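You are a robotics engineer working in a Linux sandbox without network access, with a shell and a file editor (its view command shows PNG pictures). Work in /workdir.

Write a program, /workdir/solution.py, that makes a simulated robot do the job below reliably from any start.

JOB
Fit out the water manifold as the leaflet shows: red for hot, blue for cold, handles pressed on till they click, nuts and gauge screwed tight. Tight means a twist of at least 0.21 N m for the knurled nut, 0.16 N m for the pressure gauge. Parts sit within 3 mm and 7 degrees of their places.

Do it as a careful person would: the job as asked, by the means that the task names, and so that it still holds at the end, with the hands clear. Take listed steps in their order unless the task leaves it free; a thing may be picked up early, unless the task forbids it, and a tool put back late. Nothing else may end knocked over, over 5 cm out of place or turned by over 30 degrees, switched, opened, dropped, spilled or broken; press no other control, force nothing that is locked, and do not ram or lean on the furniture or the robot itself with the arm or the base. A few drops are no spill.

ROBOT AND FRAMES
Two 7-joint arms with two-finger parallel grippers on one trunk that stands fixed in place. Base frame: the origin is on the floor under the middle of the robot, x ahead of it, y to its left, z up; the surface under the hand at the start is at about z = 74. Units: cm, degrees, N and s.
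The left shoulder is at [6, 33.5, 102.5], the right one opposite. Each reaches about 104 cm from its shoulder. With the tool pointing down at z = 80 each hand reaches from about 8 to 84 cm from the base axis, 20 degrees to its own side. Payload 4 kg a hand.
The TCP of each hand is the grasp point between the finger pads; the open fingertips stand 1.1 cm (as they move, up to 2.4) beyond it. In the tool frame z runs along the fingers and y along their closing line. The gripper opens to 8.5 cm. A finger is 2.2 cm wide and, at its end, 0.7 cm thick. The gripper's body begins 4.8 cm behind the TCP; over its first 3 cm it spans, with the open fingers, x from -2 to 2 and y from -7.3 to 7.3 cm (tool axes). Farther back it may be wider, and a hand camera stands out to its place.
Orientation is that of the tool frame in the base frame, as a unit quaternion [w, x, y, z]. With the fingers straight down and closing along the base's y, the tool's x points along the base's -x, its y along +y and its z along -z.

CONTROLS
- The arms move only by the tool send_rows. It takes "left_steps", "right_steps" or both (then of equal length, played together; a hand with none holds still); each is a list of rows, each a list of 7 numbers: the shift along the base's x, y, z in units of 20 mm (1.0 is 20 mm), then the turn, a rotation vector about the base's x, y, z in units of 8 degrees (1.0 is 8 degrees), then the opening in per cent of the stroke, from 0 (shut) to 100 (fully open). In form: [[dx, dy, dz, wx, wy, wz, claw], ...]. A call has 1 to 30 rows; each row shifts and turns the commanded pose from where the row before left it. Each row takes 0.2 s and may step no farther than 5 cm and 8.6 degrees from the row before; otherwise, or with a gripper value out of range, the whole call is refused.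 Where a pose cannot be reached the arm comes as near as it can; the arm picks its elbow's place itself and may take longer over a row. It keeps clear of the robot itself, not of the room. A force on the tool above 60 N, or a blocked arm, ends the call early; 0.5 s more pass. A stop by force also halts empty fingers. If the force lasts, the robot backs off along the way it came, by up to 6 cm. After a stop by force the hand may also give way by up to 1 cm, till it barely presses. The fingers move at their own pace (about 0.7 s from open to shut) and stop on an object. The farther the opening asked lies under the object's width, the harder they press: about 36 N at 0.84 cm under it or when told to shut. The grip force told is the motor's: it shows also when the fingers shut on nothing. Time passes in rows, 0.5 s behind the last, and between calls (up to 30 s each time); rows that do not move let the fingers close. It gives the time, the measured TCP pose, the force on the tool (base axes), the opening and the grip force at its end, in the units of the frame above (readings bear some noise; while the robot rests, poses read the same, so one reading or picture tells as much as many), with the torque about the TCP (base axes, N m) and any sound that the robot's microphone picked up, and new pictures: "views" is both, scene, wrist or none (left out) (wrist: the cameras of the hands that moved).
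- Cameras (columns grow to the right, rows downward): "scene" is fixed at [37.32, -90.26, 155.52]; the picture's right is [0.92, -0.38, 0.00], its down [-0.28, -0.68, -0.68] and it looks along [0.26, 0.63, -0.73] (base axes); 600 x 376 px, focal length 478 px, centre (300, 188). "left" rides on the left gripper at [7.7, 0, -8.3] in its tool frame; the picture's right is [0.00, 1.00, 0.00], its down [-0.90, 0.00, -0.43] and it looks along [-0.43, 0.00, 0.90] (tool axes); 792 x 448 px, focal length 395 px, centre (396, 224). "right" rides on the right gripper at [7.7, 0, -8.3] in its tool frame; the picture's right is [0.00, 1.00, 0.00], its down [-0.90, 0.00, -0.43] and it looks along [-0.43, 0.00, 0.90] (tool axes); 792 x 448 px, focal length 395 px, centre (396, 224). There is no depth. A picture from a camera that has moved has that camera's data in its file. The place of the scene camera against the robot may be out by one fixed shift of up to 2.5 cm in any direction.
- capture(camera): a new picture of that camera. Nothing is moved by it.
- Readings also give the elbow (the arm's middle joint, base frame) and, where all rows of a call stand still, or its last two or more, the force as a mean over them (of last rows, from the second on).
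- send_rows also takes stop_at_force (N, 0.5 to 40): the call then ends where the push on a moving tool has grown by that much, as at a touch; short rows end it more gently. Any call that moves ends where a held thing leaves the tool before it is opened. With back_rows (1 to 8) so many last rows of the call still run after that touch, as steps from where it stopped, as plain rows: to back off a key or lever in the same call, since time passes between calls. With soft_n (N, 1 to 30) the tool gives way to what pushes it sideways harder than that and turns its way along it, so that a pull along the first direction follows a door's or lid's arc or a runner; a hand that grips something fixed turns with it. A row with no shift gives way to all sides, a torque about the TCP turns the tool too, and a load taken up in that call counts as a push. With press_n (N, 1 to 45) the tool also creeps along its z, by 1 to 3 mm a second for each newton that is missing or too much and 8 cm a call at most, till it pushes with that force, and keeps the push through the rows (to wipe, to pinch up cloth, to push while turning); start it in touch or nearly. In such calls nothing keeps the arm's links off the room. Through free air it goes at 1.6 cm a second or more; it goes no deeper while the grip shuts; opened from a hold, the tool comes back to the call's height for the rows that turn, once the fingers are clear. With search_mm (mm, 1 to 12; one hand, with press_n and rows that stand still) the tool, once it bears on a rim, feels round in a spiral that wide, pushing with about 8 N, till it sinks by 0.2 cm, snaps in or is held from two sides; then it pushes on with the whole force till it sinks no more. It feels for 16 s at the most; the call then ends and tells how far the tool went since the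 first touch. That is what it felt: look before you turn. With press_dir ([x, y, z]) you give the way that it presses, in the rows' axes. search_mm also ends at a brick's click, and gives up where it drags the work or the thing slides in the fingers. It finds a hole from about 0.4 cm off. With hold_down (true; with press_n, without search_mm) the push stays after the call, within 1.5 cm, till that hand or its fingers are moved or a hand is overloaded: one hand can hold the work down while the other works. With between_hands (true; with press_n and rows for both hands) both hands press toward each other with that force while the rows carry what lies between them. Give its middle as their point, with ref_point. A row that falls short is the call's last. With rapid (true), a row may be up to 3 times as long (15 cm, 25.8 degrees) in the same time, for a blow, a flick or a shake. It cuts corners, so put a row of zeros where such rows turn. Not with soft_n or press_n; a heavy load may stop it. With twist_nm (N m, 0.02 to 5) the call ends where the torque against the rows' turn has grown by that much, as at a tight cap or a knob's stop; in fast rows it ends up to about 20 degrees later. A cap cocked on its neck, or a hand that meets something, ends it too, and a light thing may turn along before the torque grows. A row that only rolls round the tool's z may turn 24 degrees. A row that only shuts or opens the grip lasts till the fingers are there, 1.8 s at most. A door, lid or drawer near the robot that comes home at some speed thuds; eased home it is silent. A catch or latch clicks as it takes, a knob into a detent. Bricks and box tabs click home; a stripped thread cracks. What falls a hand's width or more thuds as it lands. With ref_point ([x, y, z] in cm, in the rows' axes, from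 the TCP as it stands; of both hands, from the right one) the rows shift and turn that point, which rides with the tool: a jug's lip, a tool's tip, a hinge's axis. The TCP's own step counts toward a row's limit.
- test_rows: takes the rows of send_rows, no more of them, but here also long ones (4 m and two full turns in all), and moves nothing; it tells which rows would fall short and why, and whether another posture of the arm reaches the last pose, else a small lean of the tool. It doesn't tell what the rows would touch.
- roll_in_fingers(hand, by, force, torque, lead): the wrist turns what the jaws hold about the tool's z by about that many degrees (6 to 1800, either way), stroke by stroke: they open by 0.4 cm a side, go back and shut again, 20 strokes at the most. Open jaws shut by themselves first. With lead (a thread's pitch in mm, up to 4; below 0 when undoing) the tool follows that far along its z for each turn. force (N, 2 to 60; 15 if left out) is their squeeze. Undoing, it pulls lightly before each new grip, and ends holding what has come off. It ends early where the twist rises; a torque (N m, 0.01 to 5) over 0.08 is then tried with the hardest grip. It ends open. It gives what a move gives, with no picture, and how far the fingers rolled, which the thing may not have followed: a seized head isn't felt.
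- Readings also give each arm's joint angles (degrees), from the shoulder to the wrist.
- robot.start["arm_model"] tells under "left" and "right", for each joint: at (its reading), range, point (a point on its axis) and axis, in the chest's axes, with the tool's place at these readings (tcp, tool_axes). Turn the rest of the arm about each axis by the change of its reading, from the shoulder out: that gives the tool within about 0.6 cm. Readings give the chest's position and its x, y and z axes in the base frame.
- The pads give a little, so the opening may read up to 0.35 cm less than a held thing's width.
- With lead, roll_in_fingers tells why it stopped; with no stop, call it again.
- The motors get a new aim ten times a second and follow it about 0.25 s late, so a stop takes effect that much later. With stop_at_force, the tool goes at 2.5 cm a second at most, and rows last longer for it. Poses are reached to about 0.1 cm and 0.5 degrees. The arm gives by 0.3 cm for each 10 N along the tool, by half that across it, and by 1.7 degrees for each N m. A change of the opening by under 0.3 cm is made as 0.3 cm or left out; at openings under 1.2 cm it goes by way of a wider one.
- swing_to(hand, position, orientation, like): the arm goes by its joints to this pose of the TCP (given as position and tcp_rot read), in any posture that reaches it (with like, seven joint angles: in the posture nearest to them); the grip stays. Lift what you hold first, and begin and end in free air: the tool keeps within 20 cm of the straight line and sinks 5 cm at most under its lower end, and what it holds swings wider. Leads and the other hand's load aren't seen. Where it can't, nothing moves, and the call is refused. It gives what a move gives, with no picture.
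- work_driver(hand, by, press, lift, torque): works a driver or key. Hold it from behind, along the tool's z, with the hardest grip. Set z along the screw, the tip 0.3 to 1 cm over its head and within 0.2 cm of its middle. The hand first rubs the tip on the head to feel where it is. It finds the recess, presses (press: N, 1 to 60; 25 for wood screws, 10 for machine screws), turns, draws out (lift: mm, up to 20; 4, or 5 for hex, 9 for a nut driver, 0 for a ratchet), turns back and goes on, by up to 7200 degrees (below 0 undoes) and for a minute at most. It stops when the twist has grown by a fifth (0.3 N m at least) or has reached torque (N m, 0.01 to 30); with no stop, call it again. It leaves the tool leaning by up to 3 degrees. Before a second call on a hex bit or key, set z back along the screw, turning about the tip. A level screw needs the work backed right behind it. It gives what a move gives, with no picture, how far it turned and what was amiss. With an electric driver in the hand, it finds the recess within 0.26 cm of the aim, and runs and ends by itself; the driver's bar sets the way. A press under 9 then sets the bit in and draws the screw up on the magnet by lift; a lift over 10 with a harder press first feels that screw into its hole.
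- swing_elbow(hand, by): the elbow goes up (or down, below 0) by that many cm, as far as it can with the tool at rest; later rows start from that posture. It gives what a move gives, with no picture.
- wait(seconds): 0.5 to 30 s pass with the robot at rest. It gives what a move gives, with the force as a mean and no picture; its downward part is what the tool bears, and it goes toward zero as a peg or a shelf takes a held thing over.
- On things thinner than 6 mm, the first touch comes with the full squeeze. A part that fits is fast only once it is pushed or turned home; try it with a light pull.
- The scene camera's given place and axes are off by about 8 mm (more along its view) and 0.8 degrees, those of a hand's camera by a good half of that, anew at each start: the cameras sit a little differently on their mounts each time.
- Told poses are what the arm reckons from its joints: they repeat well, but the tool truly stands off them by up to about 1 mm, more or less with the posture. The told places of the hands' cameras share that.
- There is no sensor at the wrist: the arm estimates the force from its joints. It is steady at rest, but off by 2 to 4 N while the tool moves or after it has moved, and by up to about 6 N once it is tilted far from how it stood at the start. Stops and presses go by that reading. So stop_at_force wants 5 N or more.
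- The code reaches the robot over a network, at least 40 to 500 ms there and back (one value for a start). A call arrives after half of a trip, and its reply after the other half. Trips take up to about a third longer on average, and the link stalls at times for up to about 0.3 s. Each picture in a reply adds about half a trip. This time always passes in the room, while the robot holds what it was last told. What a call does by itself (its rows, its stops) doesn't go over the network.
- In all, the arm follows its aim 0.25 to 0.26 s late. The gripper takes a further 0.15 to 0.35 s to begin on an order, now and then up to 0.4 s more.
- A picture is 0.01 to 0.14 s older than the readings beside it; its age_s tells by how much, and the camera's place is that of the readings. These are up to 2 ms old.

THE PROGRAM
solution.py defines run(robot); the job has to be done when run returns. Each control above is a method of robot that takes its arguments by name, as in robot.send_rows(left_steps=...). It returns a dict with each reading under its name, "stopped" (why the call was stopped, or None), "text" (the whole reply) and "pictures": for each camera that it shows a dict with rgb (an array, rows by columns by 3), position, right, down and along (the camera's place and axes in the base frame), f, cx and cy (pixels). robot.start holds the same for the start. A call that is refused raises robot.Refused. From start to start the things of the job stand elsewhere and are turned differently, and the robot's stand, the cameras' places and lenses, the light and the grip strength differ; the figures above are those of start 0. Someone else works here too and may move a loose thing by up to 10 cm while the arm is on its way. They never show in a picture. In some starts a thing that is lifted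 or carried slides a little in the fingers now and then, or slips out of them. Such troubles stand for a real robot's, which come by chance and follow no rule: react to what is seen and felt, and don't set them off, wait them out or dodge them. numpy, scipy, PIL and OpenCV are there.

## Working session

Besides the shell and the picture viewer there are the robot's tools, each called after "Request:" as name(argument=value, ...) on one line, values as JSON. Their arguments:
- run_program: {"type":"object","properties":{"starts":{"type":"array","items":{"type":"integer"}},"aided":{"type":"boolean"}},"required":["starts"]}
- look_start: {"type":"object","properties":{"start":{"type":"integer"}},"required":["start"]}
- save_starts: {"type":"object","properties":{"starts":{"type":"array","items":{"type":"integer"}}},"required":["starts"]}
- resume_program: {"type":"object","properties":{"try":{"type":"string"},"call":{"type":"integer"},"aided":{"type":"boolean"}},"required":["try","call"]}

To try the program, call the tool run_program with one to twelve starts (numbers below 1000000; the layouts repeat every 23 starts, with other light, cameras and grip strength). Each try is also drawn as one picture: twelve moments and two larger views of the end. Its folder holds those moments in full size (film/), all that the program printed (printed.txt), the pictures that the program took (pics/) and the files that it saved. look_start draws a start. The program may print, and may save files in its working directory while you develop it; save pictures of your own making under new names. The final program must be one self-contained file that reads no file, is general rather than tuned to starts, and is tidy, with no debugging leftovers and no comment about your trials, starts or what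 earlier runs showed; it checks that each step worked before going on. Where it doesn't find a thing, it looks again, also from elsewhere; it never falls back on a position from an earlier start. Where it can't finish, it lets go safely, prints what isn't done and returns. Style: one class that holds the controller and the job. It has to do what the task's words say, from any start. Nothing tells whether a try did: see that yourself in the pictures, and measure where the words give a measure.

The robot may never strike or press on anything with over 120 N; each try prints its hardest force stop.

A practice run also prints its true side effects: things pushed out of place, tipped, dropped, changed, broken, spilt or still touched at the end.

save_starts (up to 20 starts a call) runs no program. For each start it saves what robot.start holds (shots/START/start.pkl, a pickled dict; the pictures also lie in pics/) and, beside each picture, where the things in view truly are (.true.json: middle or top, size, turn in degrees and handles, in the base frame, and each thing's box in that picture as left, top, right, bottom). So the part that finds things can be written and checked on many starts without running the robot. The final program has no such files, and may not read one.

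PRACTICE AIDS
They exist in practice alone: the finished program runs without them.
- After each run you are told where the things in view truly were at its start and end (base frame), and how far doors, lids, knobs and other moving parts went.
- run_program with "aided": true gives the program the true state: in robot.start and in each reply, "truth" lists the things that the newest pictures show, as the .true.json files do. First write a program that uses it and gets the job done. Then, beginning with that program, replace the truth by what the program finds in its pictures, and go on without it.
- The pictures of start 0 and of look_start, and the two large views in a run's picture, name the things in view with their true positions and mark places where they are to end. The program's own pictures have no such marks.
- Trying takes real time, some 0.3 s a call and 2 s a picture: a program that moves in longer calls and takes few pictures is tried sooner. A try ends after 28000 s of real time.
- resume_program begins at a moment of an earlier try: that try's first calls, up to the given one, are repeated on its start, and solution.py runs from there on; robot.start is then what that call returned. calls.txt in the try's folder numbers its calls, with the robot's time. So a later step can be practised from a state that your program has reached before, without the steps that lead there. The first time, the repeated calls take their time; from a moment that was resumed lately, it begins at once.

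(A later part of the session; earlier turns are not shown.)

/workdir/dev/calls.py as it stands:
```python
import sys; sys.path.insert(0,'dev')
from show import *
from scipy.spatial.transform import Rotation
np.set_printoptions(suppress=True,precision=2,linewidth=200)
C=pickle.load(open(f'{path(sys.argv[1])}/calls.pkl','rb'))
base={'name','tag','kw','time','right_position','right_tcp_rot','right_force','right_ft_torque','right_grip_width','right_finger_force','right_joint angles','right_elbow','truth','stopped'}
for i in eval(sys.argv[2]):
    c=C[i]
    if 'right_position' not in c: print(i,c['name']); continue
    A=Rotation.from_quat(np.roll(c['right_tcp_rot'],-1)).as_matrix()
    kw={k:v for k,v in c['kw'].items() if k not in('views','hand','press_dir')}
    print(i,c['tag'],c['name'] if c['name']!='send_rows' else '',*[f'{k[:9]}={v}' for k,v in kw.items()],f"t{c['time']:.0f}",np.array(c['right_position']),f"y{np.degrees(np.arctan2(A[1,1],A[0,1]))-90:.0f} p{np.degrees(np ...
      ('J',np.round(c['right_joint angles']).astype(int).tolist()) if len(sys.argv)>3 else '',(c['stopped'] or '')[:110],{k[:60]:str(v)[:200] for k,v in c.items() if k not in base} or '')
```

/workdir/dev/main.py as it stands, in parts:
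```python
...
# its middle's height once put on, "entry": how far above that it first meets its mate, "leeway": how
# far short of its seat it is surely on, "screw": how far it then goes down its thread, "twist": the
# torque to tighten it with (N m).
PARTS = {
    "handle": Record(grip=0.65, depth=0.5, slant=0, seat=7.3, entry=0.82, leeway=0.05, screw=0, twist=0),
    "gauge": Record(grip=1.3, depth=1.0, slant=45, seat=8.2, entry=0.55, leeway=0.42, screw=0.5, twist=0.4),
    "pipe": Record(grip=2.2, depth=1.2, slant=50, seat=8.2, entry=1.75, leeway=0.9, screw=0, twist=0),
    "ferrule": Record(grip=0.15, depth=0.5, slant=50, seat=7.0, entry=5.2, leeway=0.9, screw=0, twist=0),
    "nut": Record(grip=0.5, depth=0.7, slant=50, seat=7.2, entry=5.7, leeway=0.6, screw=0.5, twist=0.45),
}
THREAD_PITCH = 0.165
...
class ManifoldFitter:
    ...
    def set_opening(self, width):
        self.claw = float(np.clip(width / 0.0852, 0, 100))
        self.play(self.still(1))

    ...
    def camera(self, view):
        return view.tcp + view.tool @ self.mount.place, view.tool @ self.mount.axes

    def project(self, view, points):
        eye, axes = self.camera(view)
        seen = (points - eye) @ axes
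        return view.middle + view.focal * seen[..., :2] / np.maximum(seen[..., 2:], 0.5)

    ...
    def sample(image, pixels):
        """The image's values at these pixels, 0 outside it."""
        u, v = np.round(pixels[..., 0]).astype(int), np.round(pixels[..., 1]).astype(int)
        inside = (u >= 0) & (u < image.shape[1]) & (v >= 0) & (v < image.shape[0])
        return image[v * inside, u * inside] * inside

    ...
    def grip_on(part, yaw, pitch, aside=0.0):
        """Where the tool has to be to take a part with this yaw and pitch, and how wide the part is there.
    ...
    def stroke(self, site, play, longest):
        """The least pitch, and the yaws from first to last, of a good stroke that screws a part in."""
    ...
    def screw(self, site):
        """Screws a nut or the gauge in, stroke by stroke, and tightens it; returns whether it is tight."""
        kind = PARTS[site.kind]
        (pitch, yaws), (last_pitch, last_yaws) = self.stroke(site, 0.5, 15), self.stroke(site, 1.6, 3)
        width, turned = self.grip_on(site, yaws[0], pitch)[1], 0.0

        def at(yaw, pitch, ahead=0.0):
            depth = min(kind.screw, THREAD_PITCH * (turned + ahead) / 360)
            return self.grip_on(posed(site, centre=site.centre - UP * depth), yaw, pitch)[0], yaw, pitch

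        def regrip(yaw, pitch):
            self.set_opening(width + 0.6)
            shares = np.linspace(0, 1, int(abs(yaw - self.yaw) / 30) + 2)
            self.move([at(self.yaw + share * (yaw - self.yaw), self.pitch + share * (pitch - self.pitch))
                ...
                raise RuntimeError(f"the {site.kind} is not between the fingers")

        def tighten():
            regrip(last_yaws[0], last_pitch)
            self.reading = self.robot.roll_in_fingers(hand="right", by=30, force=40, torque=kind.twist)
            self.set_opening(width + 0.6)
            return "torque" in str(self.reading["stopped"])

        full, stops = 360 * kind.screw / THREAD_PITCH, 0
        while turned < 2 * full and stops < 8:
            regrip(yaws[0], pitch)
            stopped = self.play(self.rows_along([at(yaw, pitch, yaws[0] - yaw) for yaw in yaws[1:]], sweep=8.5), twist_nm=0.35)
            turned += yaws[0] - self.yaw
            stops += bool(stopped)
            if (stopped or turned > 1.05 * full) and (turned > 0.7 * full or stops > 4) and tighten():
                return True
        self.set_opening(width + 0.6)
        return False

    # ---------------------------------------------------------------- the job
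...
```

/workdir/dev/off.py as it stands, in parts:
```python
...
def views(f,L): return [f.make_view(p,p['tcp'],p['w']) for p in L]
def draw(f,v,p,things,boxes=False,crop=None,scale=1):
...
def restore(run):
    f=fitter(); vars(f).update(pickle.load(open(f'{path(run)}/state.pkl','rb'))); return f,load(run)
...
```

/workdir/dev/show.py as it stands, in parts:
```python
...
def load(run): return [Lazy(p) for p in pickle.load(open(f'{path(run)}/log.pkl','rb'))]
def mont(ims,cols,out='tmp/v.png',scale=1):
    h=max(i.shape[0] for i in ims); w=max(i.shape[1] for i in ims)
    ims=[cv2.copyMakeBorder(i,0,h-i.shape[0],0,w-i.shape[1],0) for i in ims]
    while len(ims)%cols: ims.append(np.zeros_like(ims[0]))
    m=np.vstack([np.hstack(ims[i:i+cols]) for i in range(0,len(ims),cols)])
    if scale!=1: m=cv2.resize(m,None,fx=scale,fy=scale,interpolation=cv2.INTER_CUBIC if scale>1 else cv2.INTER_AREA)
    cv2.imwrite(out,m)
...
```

```bash
cd /workdir; ls runs/019_start8; sed -n '470,512p' runs/019_start8/calls.txt | cut -c1-120 | awk 'NR%1==0' | sed -n '1,3p;28,42p'; python dev/calls.py 019_start8 "range(495,520)" | cut -c1-190
```

```text
calls.pkl
calls.txt
film
film.png
log.pkl
notes.txt
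pics
printed.txt
solution.py
state.pkl
470 999.6 s send_rows
471 1000.9 s send_rows
472 1007.5 s send_rows
497 1088.2 s send_rows
498 1089.5 s send_rows
499 1090.8 s send_rows
500 1092.1 s send_rows
501 1093.5 s send_rows
502 1096.2 s send_rows
503 1097.6 s send_rows
504 1098.9 s send_rows
505 1100.2 s send_rows
506 1101.6 s send_rows
507 1107.2 s roll_in_fingers
508 1108.3 s send_rows
509 1109.1 s send_rows
510 1113.0 s send_rows
511 1114.2 s send_rows
495 screw  right_ste=1 t1082 [ 67.48 -17.74  82.9 ] y89 p0.0 w3.78 F [-0. -1.  3.]   {'right_mean force': '[-0.31, -0.53, 1.4]', "right joints allow a turn about the tool's z of": '[90.0, -3
496 screw  right_ste=30 t1088 [ 67.45 -17.7   82.66] y-81 p0.0 w3.78 F [-1.  0.  4.]   {"right joints allow a turn about the tool's z of": '[280.0, -120.0]'}
497 screw  right_ste=3 t1090 [ 67.49 -17.69  82.78] y-61 p-0.2 w3.78 F [-1.  1.  2.]   {"right joints allow a turn about the tool's z of": '[300.0, -100.0]'}
498 screw  right_ste=3 t1091 [ 67.48 -17.66  82.9 ] y-61 p0.3 w3.78 F [-2.  1.  2.]   {'right_mean force': '[-1.8, 0.56, 2.01]', "right joints allow a turn about the tool's z of": '[300.0, -
499 screw  right_ste=3 t1092 [ 67.44 -17.73  82.75] y-61 p-0.1 w3.78 F [-1.  0.  4.]   {'right_mean force': '[-0.98, 0.4, 3.49]', "right joints allow a turn about the tool's z of": '[300.0, 
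500 screw  right_ste=1 t1094 [ 67.49 -17.7   82.78] y-61 p-0.1 w3.14 F [-1.  1.  4.]   {'right_mean force': '[-0.61, 0.64, 4.05]', "right joints allow a turn about the tool's z of": '[300.0,
501 screw  right_ste=28 twist_nm=0.35 t1096 [ 67.48 -17.73  82.79] y-111 p-0.2 w3.07 F [-0.  1.  3.]  stopped in row 9 (right hand): the torque grew by the amount asked; the commanded pose i
502 screw  right_ste=1 t1098 [ 67.45 -17.74  82.79] y-112 p-0.1 w3.71 F [0. 1. 1.]   {'right_mean force': '[-0.05, 1.09, 1.23]', "right joints allow a turn about the tool's z of": '[250.0, -
503 screw  right_ste=3 t1099 [ 67.43 -17.69  82.79] y-121 p-0.1 w3.71 F [-2. -0.  4.]   {"right joints allow a turn about the tool's z of": '[240.0, -160.0]'}
504 screw  right_ste=3 t1100 [ 67.54 -17.73  82.79] y-120 p-0.1 w3.71 F [-1.  0.  4.]   {'right_mean force': '[-1.22, 0.0, 4.15]', "right joints allow a turn about the tool's z of": '[240.0,
505 screw  right_ste=1 t1102 [ 67.51 -17.72  82.79] y-120 p-0.3 w3.17 F [-0.  2.  4.]   {'right_mean force': '[-0.71, 0.73, 4.06]', "right joints allow a turn about the tool's z of": '[240.0
506 screw roll_in_fingers by=30 force=40 torque=0.45 t1107 [ 67.5  -17.75  82.76] y-150 p-0.3 w4.77 F [-1. -2.  1.]   {'right_mean force': '[-1.39, -1.95, 1.17]', 'fingers rolled': '30.0', '
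507 screw  right_ste=1 t1108 [ 67.5  -17.75  82.76] y-150 p-0.3 w3.78 F [-2. -2.  1.]   {'right_mean force': '[-1.37, -1.87, 1.19]', "right joints allow a turn about the tool's z of": '[210.
508 screw  right_ste=1 t1109 [ 67.5  -17.75  82.76] y-150 p-0.3 w3.78 F [-1. -2.  1.]   {'right_mean force': '[-1.38, -1.87, 1.2]', "right joints allow a turn about the tool's z of": '[210.0
509 screw  right_ste=16 t1113 [ 67.51 -17.63  82.85] y-61 p0.1 w3.78 F [-2. -0.  3.]   {"right joints allow a turn about the tool's z of": '[300.0, -100.0]'}
510 screw  right_ste=3 t1114 [ 67.47 -17.74  82.8 ] y-61 p0.2 w3.78 F [-2.  0.  3.]   {'right_mean force': '[-1.65, 0.2, 3.17]', "right joints allow a turn about the tool's z of": '[300.0, -
511 screw  right_ste=1 t1116 [ 67.5  -17.73  82.81] y-61 p0.2 w3.14 F [-2.  0.  6.]   {'right_mean force': '[-1.74, 0.22, 4.13]', "right joints allow a turn about the tool's z of": '[300.0, 
512 screw  right_ste=28 twist_nm=0.35 t1124 [ 67.48 -17.7   82.77] y89 p0.1 w3.14 F [3. 1. 2.]   {"right joints allow a turn about the tool's z of": '[90.0, -310.0]'}
513 screw  right_ste=1 t1125 [ 67.41 -17.72  82.75] y89 p0.1 w3.78 F [-2. -0.  2.]   {'right_mean force': '[-0.2, -0.07, 1.75]', "right joints allow a turn about the tool's z of": '[90.0, -3
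514 screw  right_ste=25 t1131 [ 67.53 -17.77  82.79] y-121 p-0.2 w3.78 F [-1. -0.  3.]   {"right joints allow a turn about the tool's z of": '[240.0, -160.0]'}
515 screw  right_ste=3 t1132 [ 67.44 -17.63  82.81] y-121 p-0.2 w3.78 F [-1. -0.  2.]   {'right_mean force': '[-0.95, -0.26, 2.32]', "right joints allow a turn about the tool's z of": '[240.
516 screw  right_ste=3 t1133 [ 67.43 -17.73  82.78] y-121 p0.4 w3.78 F [-2.  0.  2.]   {'right_mean force': '[-1.95, 0.13, 2.35]', "right joints allow a turn about the tool's z of": '[240.0,
517 screw  right_ste=1 t1134 [ 67.5  -17.75  82.8 ] y-121 p0.4 w3.14 F [-2.  0.  2.]   {'right_mean force': '[-1.64, 0.04, 2.51]', "right joints allow a turn about the tool's z of": '[240.0,
518 screw roll_in_fingers by=30 force=40 torque=0.45 t1141 [ 67.5  -17.74  82.78] y-151 p0.2 w4.67 F [-0.  0.  1.]   {'right_mean force': '[-0.35, 0.2, 1.14]', 'fingers rolled': '30.0', 'str
519 screw  right_ste=1 t1142 [ 67.5  -17.74  82.79] y-151 p0.2 w3.81 F [-0.  0.  1.]   {'right_mean force': '[-0.28, 0.25, 0.94]', "right joints allow a turn about the tool's z of": '[210.0,
```

```bash
cd /workdir; cp solution.py tmp/sol_keep.py; cat > solution.py <<'E'
import numpy as np
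def run(robot):
    def row(d,c): return [0,0,0,0,0,-d/8,c]
    def T(r): return r['right_ft_torque'][2]
    c_open=3.78/0.0852
    def own(n,step,label):
        r=robot.send_rows(right_steps=[row(0,0)]); t0=T(r); out=[]
        for i in range(n):
            r=robot.send_rows(right_steps=[row(step,0),row(0,0),row(0,0)]); out.append(T(r))
        print(label,'own',t0,out,r['right_finger_force'],r['right_grip_width'])
        robot.send_rows(right_steps=[row(0,c_open)])
        k=int(np.ceil(n*step/8)); robot.send_rows(right_steps=[row(-n*step/k,c_open)]*k)
    def roll(by,force,torque):
        t=robot.send_rows(right_steps=[row(0,c_open)])['time']
        r=robot.roll_in_fingers(hand='right',by=by,force=force,torque=torque)
        print('roll',by,force,torque,r.get('fingers rolled'),(r['stopped'] or '-')[:50],round(r['time']-t,1))
        d=r.get('fingers rolled'); k=int(np.ceil(max(d,1)/8))
        robot.send_rows(right_steps=[row(-d/k,c_open)]*k)
        return r
    own(8,3,'free')
    roll(10,40,0.25); 
    own(12,3,'near')
    own(8,3,'tight')
    for tq in (0.25,0.3,0.3,0.35,0.35,0.4):
        r=roll(30,40,tq)
    print(r['text'][:1500])
    for tq in (0.3,0.35,0.4): roll(30,15,tq)
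    own(8,3,'tight')
E
```

```text
(no output)
```

Request:
resume_program(try="019_start8", call=501, aided=true)

```text
start 8: the program ran to its end; ended at 1298 s after 78 calls; force stops 0; side effects: none; picture: runs/020_start8/film.png
truly, at the start (base frame, cm): red pipe middle [60.5, -1.3, 78.1], turned -90.0 degrees; ferrule middle [74.3, -52.4, 74.5], turned -3.0 degrees; red pipe middle [70.5, -1.3, 78.1], turned -90.0 degrees; ferrule middle [55.4, -48.7, 74.5], turned -49.0 degrees; blue pipe middle [75.5, -1.3, 78.1], turned -90.0 degrees; ferrule middle [81.8, -46.3, 74.5], turned 95.0 degrees; blue pipe middle [65.5, -1.3, 78.1], turned -90.0 degrees; ferrule middle [68.3, -60.9, 74.5], turned 134.0 degrees; knurled nut middle [58.3, -11.0, 75.2], turned -62.0 degrees; red valve handle middle [42.1, -51.1, 74.8], turned -73.0 degrees; knurled nut middle [66.6, -8.4, 75.2], turned 70.0 degrees; red valve handle middle [65.8, -48.4, 74.8], turned -167.0 degrees; knurled nut middle [53.0, 1.8, 75.2], turned 35.0 degrees; blue valve handle middle [61.8, -41.9, 74.8], turned -127.0 degrees; knurled nut middle [57.0, -16.8, 75.2], turned 114.0 degrees; blue valve handle middle [56.0, -27.5, 74.8], turned 107.0 degrees
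truly, at the end (base frame, cm): red pipe middle [67.5, -17.7, 82.2], turned -136.0 degrees; ferrule middle [67.6, -32.7, 81.0], turned -3.0 degrees; red pipe middle [67.5, -24.3, 82.2], turned -90.0 degrees; ferrule middle [67.6, -17.7, 81.0], turned -58.0 degrees; blue pipe middle [67.5, -39.3, 82.2], turned -104.0 degrees; ferrule middle [67.6, -39.3, 81.0], turned 125.0 degrees; blue pipe middle [67.5, -32.7, 82.2], turned -91.0 degrees; ferrule middle [67.6, -24.3, 81.0], turned 133.0 degrees; knurled nut middle [58.3, -11.0, 75.2], turned -62.0 degrees; red valve handle middle [73.3, -17.7, 81.3], turned 90.0 degrees; knurled nut middle [67.5, -17.7, 80.7], turned 88.0 degrees; red valve handle middle [73.3, -24.3, 81.3], turned 90.0 degrees; knurled nut middle [53.0, 1.8, 75.2], turned 35.0 degrees; blue valve handle middle [73.3, -39.3, 81.3], turned 90.0 degrees; knurled nut middle [57.0, -16.8, 75.2], turned 114.0 degrees; blue valve handle middle [73.3, -32.7, 81.3], turned -90.0 degrees
free own -0.01 [-0.06, -0.01, -0.04, 0.03, -0.01, -0.01, 0.05, -0.11] 34.1 3.14
roll 10 40 0.25 0.0 the twist at the wrist rose to the torque asked fo 12.9
near own -0.02 [0.17, 0.11, 0.04, -0.03, 0.19, 0.27, 0.27, 0.25, 0.22, 0.18, 0.2, 0.23] 35.5 3.17
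tight own -0.08 [0.29, 0.15, 0.11, 0.15, 0.06, -0.03, 0.13, 0.4] 36.3 3.07
roll 30 40 0.25 17.0 the twist at the wrist rose to the torque asked fo 14.0
roll 30 40 0.3 13.0 the twist at the wrist rose to the torque asked fo 14.4
roll 30 40 0.3 13.0 the twist at the wrist rose to the torque asked fo 13.9
roll 30 40 0.35 1.0 the twist at the wrist rose to the torque asked fo 13.2
roll 30 40 0.35 1.0 the twist at the wrist rose to the torque asked fo 12.5
roll 30 40 0.4 1.0 the twist at the wrist rose to the torque asked fo 13.2
time: 1249.5
left_position: [31.97, 54.98, 108.0]
left_tcp_rot: [-0.001, 0.003, 1.0, 0.0]
left_force: [1.5, -2.0, -2.6]
left_mean force: [1.53, -2.07, -2.62]
left_ft_torque: [0.21, 0.3, -0.08]
left_grip_width: 8.51
left_finger_force: 0.2
left_joint angles: [-10.6, 4.0, 32.5, 96.7, -2.1, 80.1, -136.4]
left_elbow: [9.1, 34.18, 144.39]
right_position: [67.43, -17.71, 83.18]
right_tcp_rot: [-0.003, 0.736, 0.677, 0.002]
right_force: [-4.0, -0.3, 2.3]
right_mean force: [-3.04, -0.39, 2.31]
right_ft_torque: [-0.11, -0.27, -0.13]
right_grip_width: 4.61
right_finger_force: 0.0
right_joint angles: [3.0, 57.8, -26.3, 57.8, 23.4, 68.9, 58.6]
right_elbow: [41.4, -31.72, 125.1]
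chest position: [0.0, -0.02, 102.49]
chest axes: [[1.0, 0.0, 0.0001], [0.0, 1.0, 0.0], [-0.0001, 0.0, 1.0]]
fingers rolled: 1.0
strokes: 2
stopped: the twist at the wrist rose to the torque asked for
roll 30 15 0.3 30.0 - 6.2
roll 30 15 0.35 30.0 - 6.2
roll 30 15 0.4 30.0 - 13.6
tight own 0.1 [0.39, 0.09, 0.28, 0.07, 0.19, -0.16, 0.01, -0.14] 35.8 3.14
```

```bash
cd /workdir; python - <<'E'
exec(open('dev/off.py').read())
L=load('019_start8')
for t in L[-1]['truth']: print(t)
E
ls runs | tr '\n' ' ' | cut -c1-1500; grep -l roll_in runs/*/solution.py | head -20 | tr '\n' ' '
```

```text
{'name': 'red pipe', 'centre': [67.5, -17.7, 82.2], 'size': [1.6, 1.6, 7.0], 'yaw': -136.0, 'tilt': 0, 'foot_top_z': [78.7, 85.7]}
{'name': 'ferrule', 'centre': [67.6, -32.7, 81.0], 'size': [2.1, 2.2, 1.0], 'yaw': -5.0, 'tilt': 0, 'foot_top_z': [80.5, 81.5]}
{'name': 'red pipe', 'centre': [67.5, -24.3, 82.2], 'size': [1.6, 1.6, 7.0], 'yaw': -90.0, 'tilt': 0, 'foot_top_z': [78.7, 85.7]}
{'name': 'ferrule', 'centre': [67.6, -17.7, 81.0], 'size': [2.1, 2.2, 1.0], 'yaw': -57.0, 'tilt': 0, 'foot_top_z': [80.5, 81.5]}
{'name': 'blue pipe', 'centre': [67.5, -39.3, 82.2], 'size': [1.6, 1.6, 7.0], 'yaw': -102.0, 'tilt': 0, 'foot_top_z': [78.7, 85.7]}
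{'name': 'ferrule', 'centre': [67.6, -39.3, 81.0], 'size': [2.1, 2.2, 1.0], 'yaw': 123.0, 'tilt': 0, 'foot_top_z': [80.5, 81.5]}
{'name': 'blue pipe', 'centre': [67.5, -32.7, 82.2], 'size': [1.6, 1.6, 7.0], 'yaw': -90.0, 'tilt': 0, 'foot_top_z': [78.7, 85.7]}
{'name': 'ferrule', 'centre': [67.6, -24.3, 81.0], 'size': [2.1, 2.2, 1.0], 'yaw': 133.0, 'tilt': 0, 'foot_top_z': [80.5, 81.5]}
{'name': 'knurled nut', 'centre': [67.5, -39.3, 80.7], 'size': [3.1, 3.1, 2.4], 'yaw': -155.0, 'tilt': 0, 'foot_top_z': [79.5, 81.9]}
{'name': 'red valve handle', 'centre': [73.3, -17.7, 81.3], 'size': [1.6, 4.4, 2.5], 'yaw': 90.0, 'tilt': 0, 'foot_top_z': [80.0, 82.5]}
{'name': 'knurled nut', 'centre': [67.5, -17.7, 80.7], 'size': [3.1, 3.1, 2.4], 'yaw': 89.0, 'tilt': 0, 'foot_top_z': [79.5, 81.9]}
{'name': 'red valve handle', 'centre': [73.3, -24.3, 81.3], 'size': [1.6, 4.4, 2.5], 'yaw': 90.0, 'tilt': 0, 'foot_top_z': [80.0, 82.5]}
{'name': 'knurled nut', 'centre': [67.5, -24.3, 80.7], 'size': [3.1, 3.1, 2.4], 'yaw': -21.0, 'tilt': 0, 'foot_top_z': [79.5, 81.9]}
{'name': 'blue valve handle', 'centre': [73.3, -39.3, 81.3], 'size': [1.6, 4.4, 2.5], 'yaw': 90.0, 'tilt': 0, 'foot_top_z': [80.0, 82.5]}
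{'name': 'knurled nut', 'centre': [67.5, -32.7, 80.7], 'size': [3.1, 3.1, 2.4], 'yaw': 107.0, 'tilt': 0, 'foot_top_z': [79.5, 81.9]}
{'name': 'blue valve handle', 'centre': [73.3, -32.7, 81.3], 'size': [1.6, 4.4, 2.5], 'yaw': -90.0, 'tilt': 0, 'foot_top_z': [80.0, 82.5]}
003_start0 004_start0 005_start0 006_start0 007_start0 008_start23 009_start23 010_start1 010_start14 010_start21 010_start8 012_start115 012_start116 012_start117 012_start118 012_start119 012_start120 012_start121 012_start122 012_start123 012_start124 012_start125 012_start126 013_start1 014_start1 015_start1 016_start0 016_start10 016_start11 016_start14 016_start2 016_start3 016_start4 016_start5 016_start6 016_start7 016_start8 016_start9 017_start14 018_start12 018_start13 018_start15 018_start16 018_start17 018_start18 018_start19 018_start20 018_start21 018_start22 019_start0 019_start13 019_start18 019_start21 019_start4 019_start8 020_start8 
runs/007_start0/solution.py runs/008_start23/solution.py runs/009_start23/solution.py runs/013_start1/solution.py runs/017_start14/solution.py runs/019_start0/solution.py runs/019_start13/solution.py runs/019_start18/solution.py runs/019_start21/solution.py runs/019_start4/solution.py runs/019_start8/solution.py runs/020_start8/solution.py 
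```

```bash
cd /workdir; cat > solution.py <<'E'
import numpy as np
from scipy.spatial.transform import Rotation
def run(robot):
    P=np.array(robot.start['right_position'])
    def row(d,c,s=(0,0,0)): return [*s,0,0,-d/8,c]
    def T(r): return r['right_ft_torque'][2]
    def Y(r): return [t['yaw'] for t in r.get('truth') or [] if 'nut' in t['name'] and t['centre'][2]>80]
    c_open=3.78/0.0852; c_light=2.86/0.0852
    def back(d):
        r=robot.send_rows(right_steps=[row(0,c_open)])
        k=int(np.ceil(max(d,1)/8)); r=robot.send_rows(right_steps=[row(-d/k,c_open)]*k+[row(0,c_open)]*2)
        robot.send_rows(right_steps=[row(0,c_open,((P-r['right_position'])/2).tolist())]+[row(0,c_open)]*2)
    def own(n,step,c,label):
        r=robot.send_rows(right_steps=[row(0,c)]); t0=T(r); out=[]
        for i in range(n):
            r=robot.send_rows(right_steps=[row(step,c),row(0,c)],views='wrist'); out.append((T(r),*Y(r)))
        print(label,t0,out,r['right_finger_force'])
        back(n*step)
    def roll(by,force,torque):
        r=robot.roll_in_fingers(hand='right',by=by,force=force,torque=torque)
        print('roll',by,force,torque,r.get('fingers rolled'),(r['stopped'] or '-')[:20],Y(robot.capture(camera='right')))
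        back(r.get('fingers rolled'))
    own(14,5,c_light,'light')
    own(8,5,c_light,'light')
    roll(30,40,0.2); roll(30,40,0.25); roll(30,40,0.3); roll(30,40,0.35)
    own(8,5,0,'hard')
    roll(30,40,0.45);roll(30,40,0.6)
    r=robot.send_rows(right_steps=[row(0,0)])
    r=robot.send_rows(right_steps=[row(20,0)]*4,views='wrist'); print('fast',Y(r),T(r))
    r=robot.send_rows(right_steps=[row(-2,0)]*1,views='wrist'); print('undo',Y(r),T(r))
    for i in range(8):
        r=robot.send_rows(right_steps=[row(-2,0)]*1,views='wrist'); print(Y(r),T(r),end=' ')
E
```

```text
(no output)
```

Request:
resume_program(try="019_start8", call=501, aided=true)

```text
start 8: the program ran to its end; ended at 1255 s after 83 calls; force stops 0; side effects: pex nut1 is still touched; picture: runs/021_start8/film.png
truly, at the start (base frame, cm): red pipe middle [60.5, -1.3, 78.1], turned -90.0 degrees; ferrule middle [74.3, -52.4, 74.5], turned -3.0 degrees; red pipe middle [70.5, -1.3, 78.1], turned -90.0 degrees; ferrule middle [55.4, -48.7, 74.5], turned -49.0 degrees; blue pipe middle [75.5, -1.3, 78.1], turned -90.0 degrees; ferrule middle [81.8, -46.3, 74.5], turned 95.0 degrees; blue pipe middle [65.5, -1.3, 78.1], turned -90.0 degrees; ferrule middle [68.3, -60.9, 74.5], turned 134.0 degrees; knurled nut middle [58.3, -11.0, 75.2], turned -62.0 degrees; red valve handle middle [42.1, -51.1, 74.8], turned -73.0 degrees; knurled nut middle [66.6, -8.4, 75.2], turned 70.0 degrees; red valve handle middle [65.8, -48.4, 74.8], turned -167.0 degrees; knurled nut middle [53.0, 1.8, 75.2], turned 35.0 degrees; blue valve handle middle [61.8, -41.9, 74.8], turned -127.0 degrees; knurled nut middle [57.0, -16.8, 75.2], turned 114.0 degrees; blue valve handle middle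 [56.0, -27.5, 74.8], turned 107.0 degrees
truly, at the end (base frame, cm): red pipe middle [67.5, -17.7, 82.2], turned -136.0 degrees; ferrule middle [67.6, -32.7, 81.0], turned -3.0 degrees; red pipe middle [67.5, -24.3, 82.2], turned -90.0 degrees; blue pipe middle [67.5, -39.3, 82.2], turned -104.0 degrees; ferrule middle [67.6, -39.3, 81.0], turned 125.0 degrees; blue pipe middle [67.5, -32.7, 82.2], turned -91.0 degrees; ferrule middle [67.6, -24.3, 81.0], turned 133.0 degrees; knurled nut middle [58.3, -11.0, 75.2], turned -62.0 degrees; red valve handle middle [73.3, -17.7, 81.3], turned 90.0 degrees; knurled nut middle [67.5, -17.7, 80.7], turned 90.0 degrees; red valve handle middle [73.3, -24.3, 81.3], turned 90.0 degrees; knurled nut middle [53.0, 1.8, 75.2], turned 35.0 degrees; blue valve handle middle [73.3, -39.3, 81.3], turned 90.0 degrees; knurled nut middle [57.0, -16.8, 75.2], turned 114.0 degrees; blue valve handle middle [73.3, -32.7, 81.3], turned -90.0 degrees; pressure gauge middle [78.0, -28.5, 81.7], turned 9.0 degrees
light -0.03 [(-0.04, 121.0), (-0.19, 116.0), (-0.08, 111.0), (0.21, 106.0), (-0.04, 105.0), (0.19, 105.0), (0.01, 105.0), (-0.12, 102.0), (-0.11, 102.0), (0.12, 99.0), (0.33, 96.0), (0.21, 94.0), (0.22, 94.0), (0.13, 94.0)] 21.2
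light -0.04 [(0.1, 94.0), (0.02, 94.0), (0.07, 94.0), (-0.04, 94.0), (-0.06, 94.0), (0.14, 94.0), (0.08, 94.0), (0.06, 94.0)] 20.5
roll 30 40 0.2 0.0 the twist at the wri [92.0]
roll 30 40 0.25 1.0 the twist at the wri [91.0]
roll 30 40 0.3 1.0 the twist at the wri [91.0]
roll 30 40 0.35 1.0 the twist at the wri [91.0]
hard -0.06 [(0.34, 91.0), (0.39, 90.0), (0.04, 90.0), (0.19, 90.0), (0.07, 90.0), (0.17, 90.0), (0.42, 90.0), (0.15, 90.0)] 35.7
roll 30 40 0.45 1.0 the twist at the wri [90.0]
roll 30 40 0.6 30.0 - [90.0]
fast [89.0] 0.23
undo [89.0] -0.41
[90.0] -0.5 [90.0] -0.48 [90.0] -0.37 [90.0] -0.33 [90.0] -0.26 [90.0] -0.13 [90.0] -0.22 [90.0] -0.09
```

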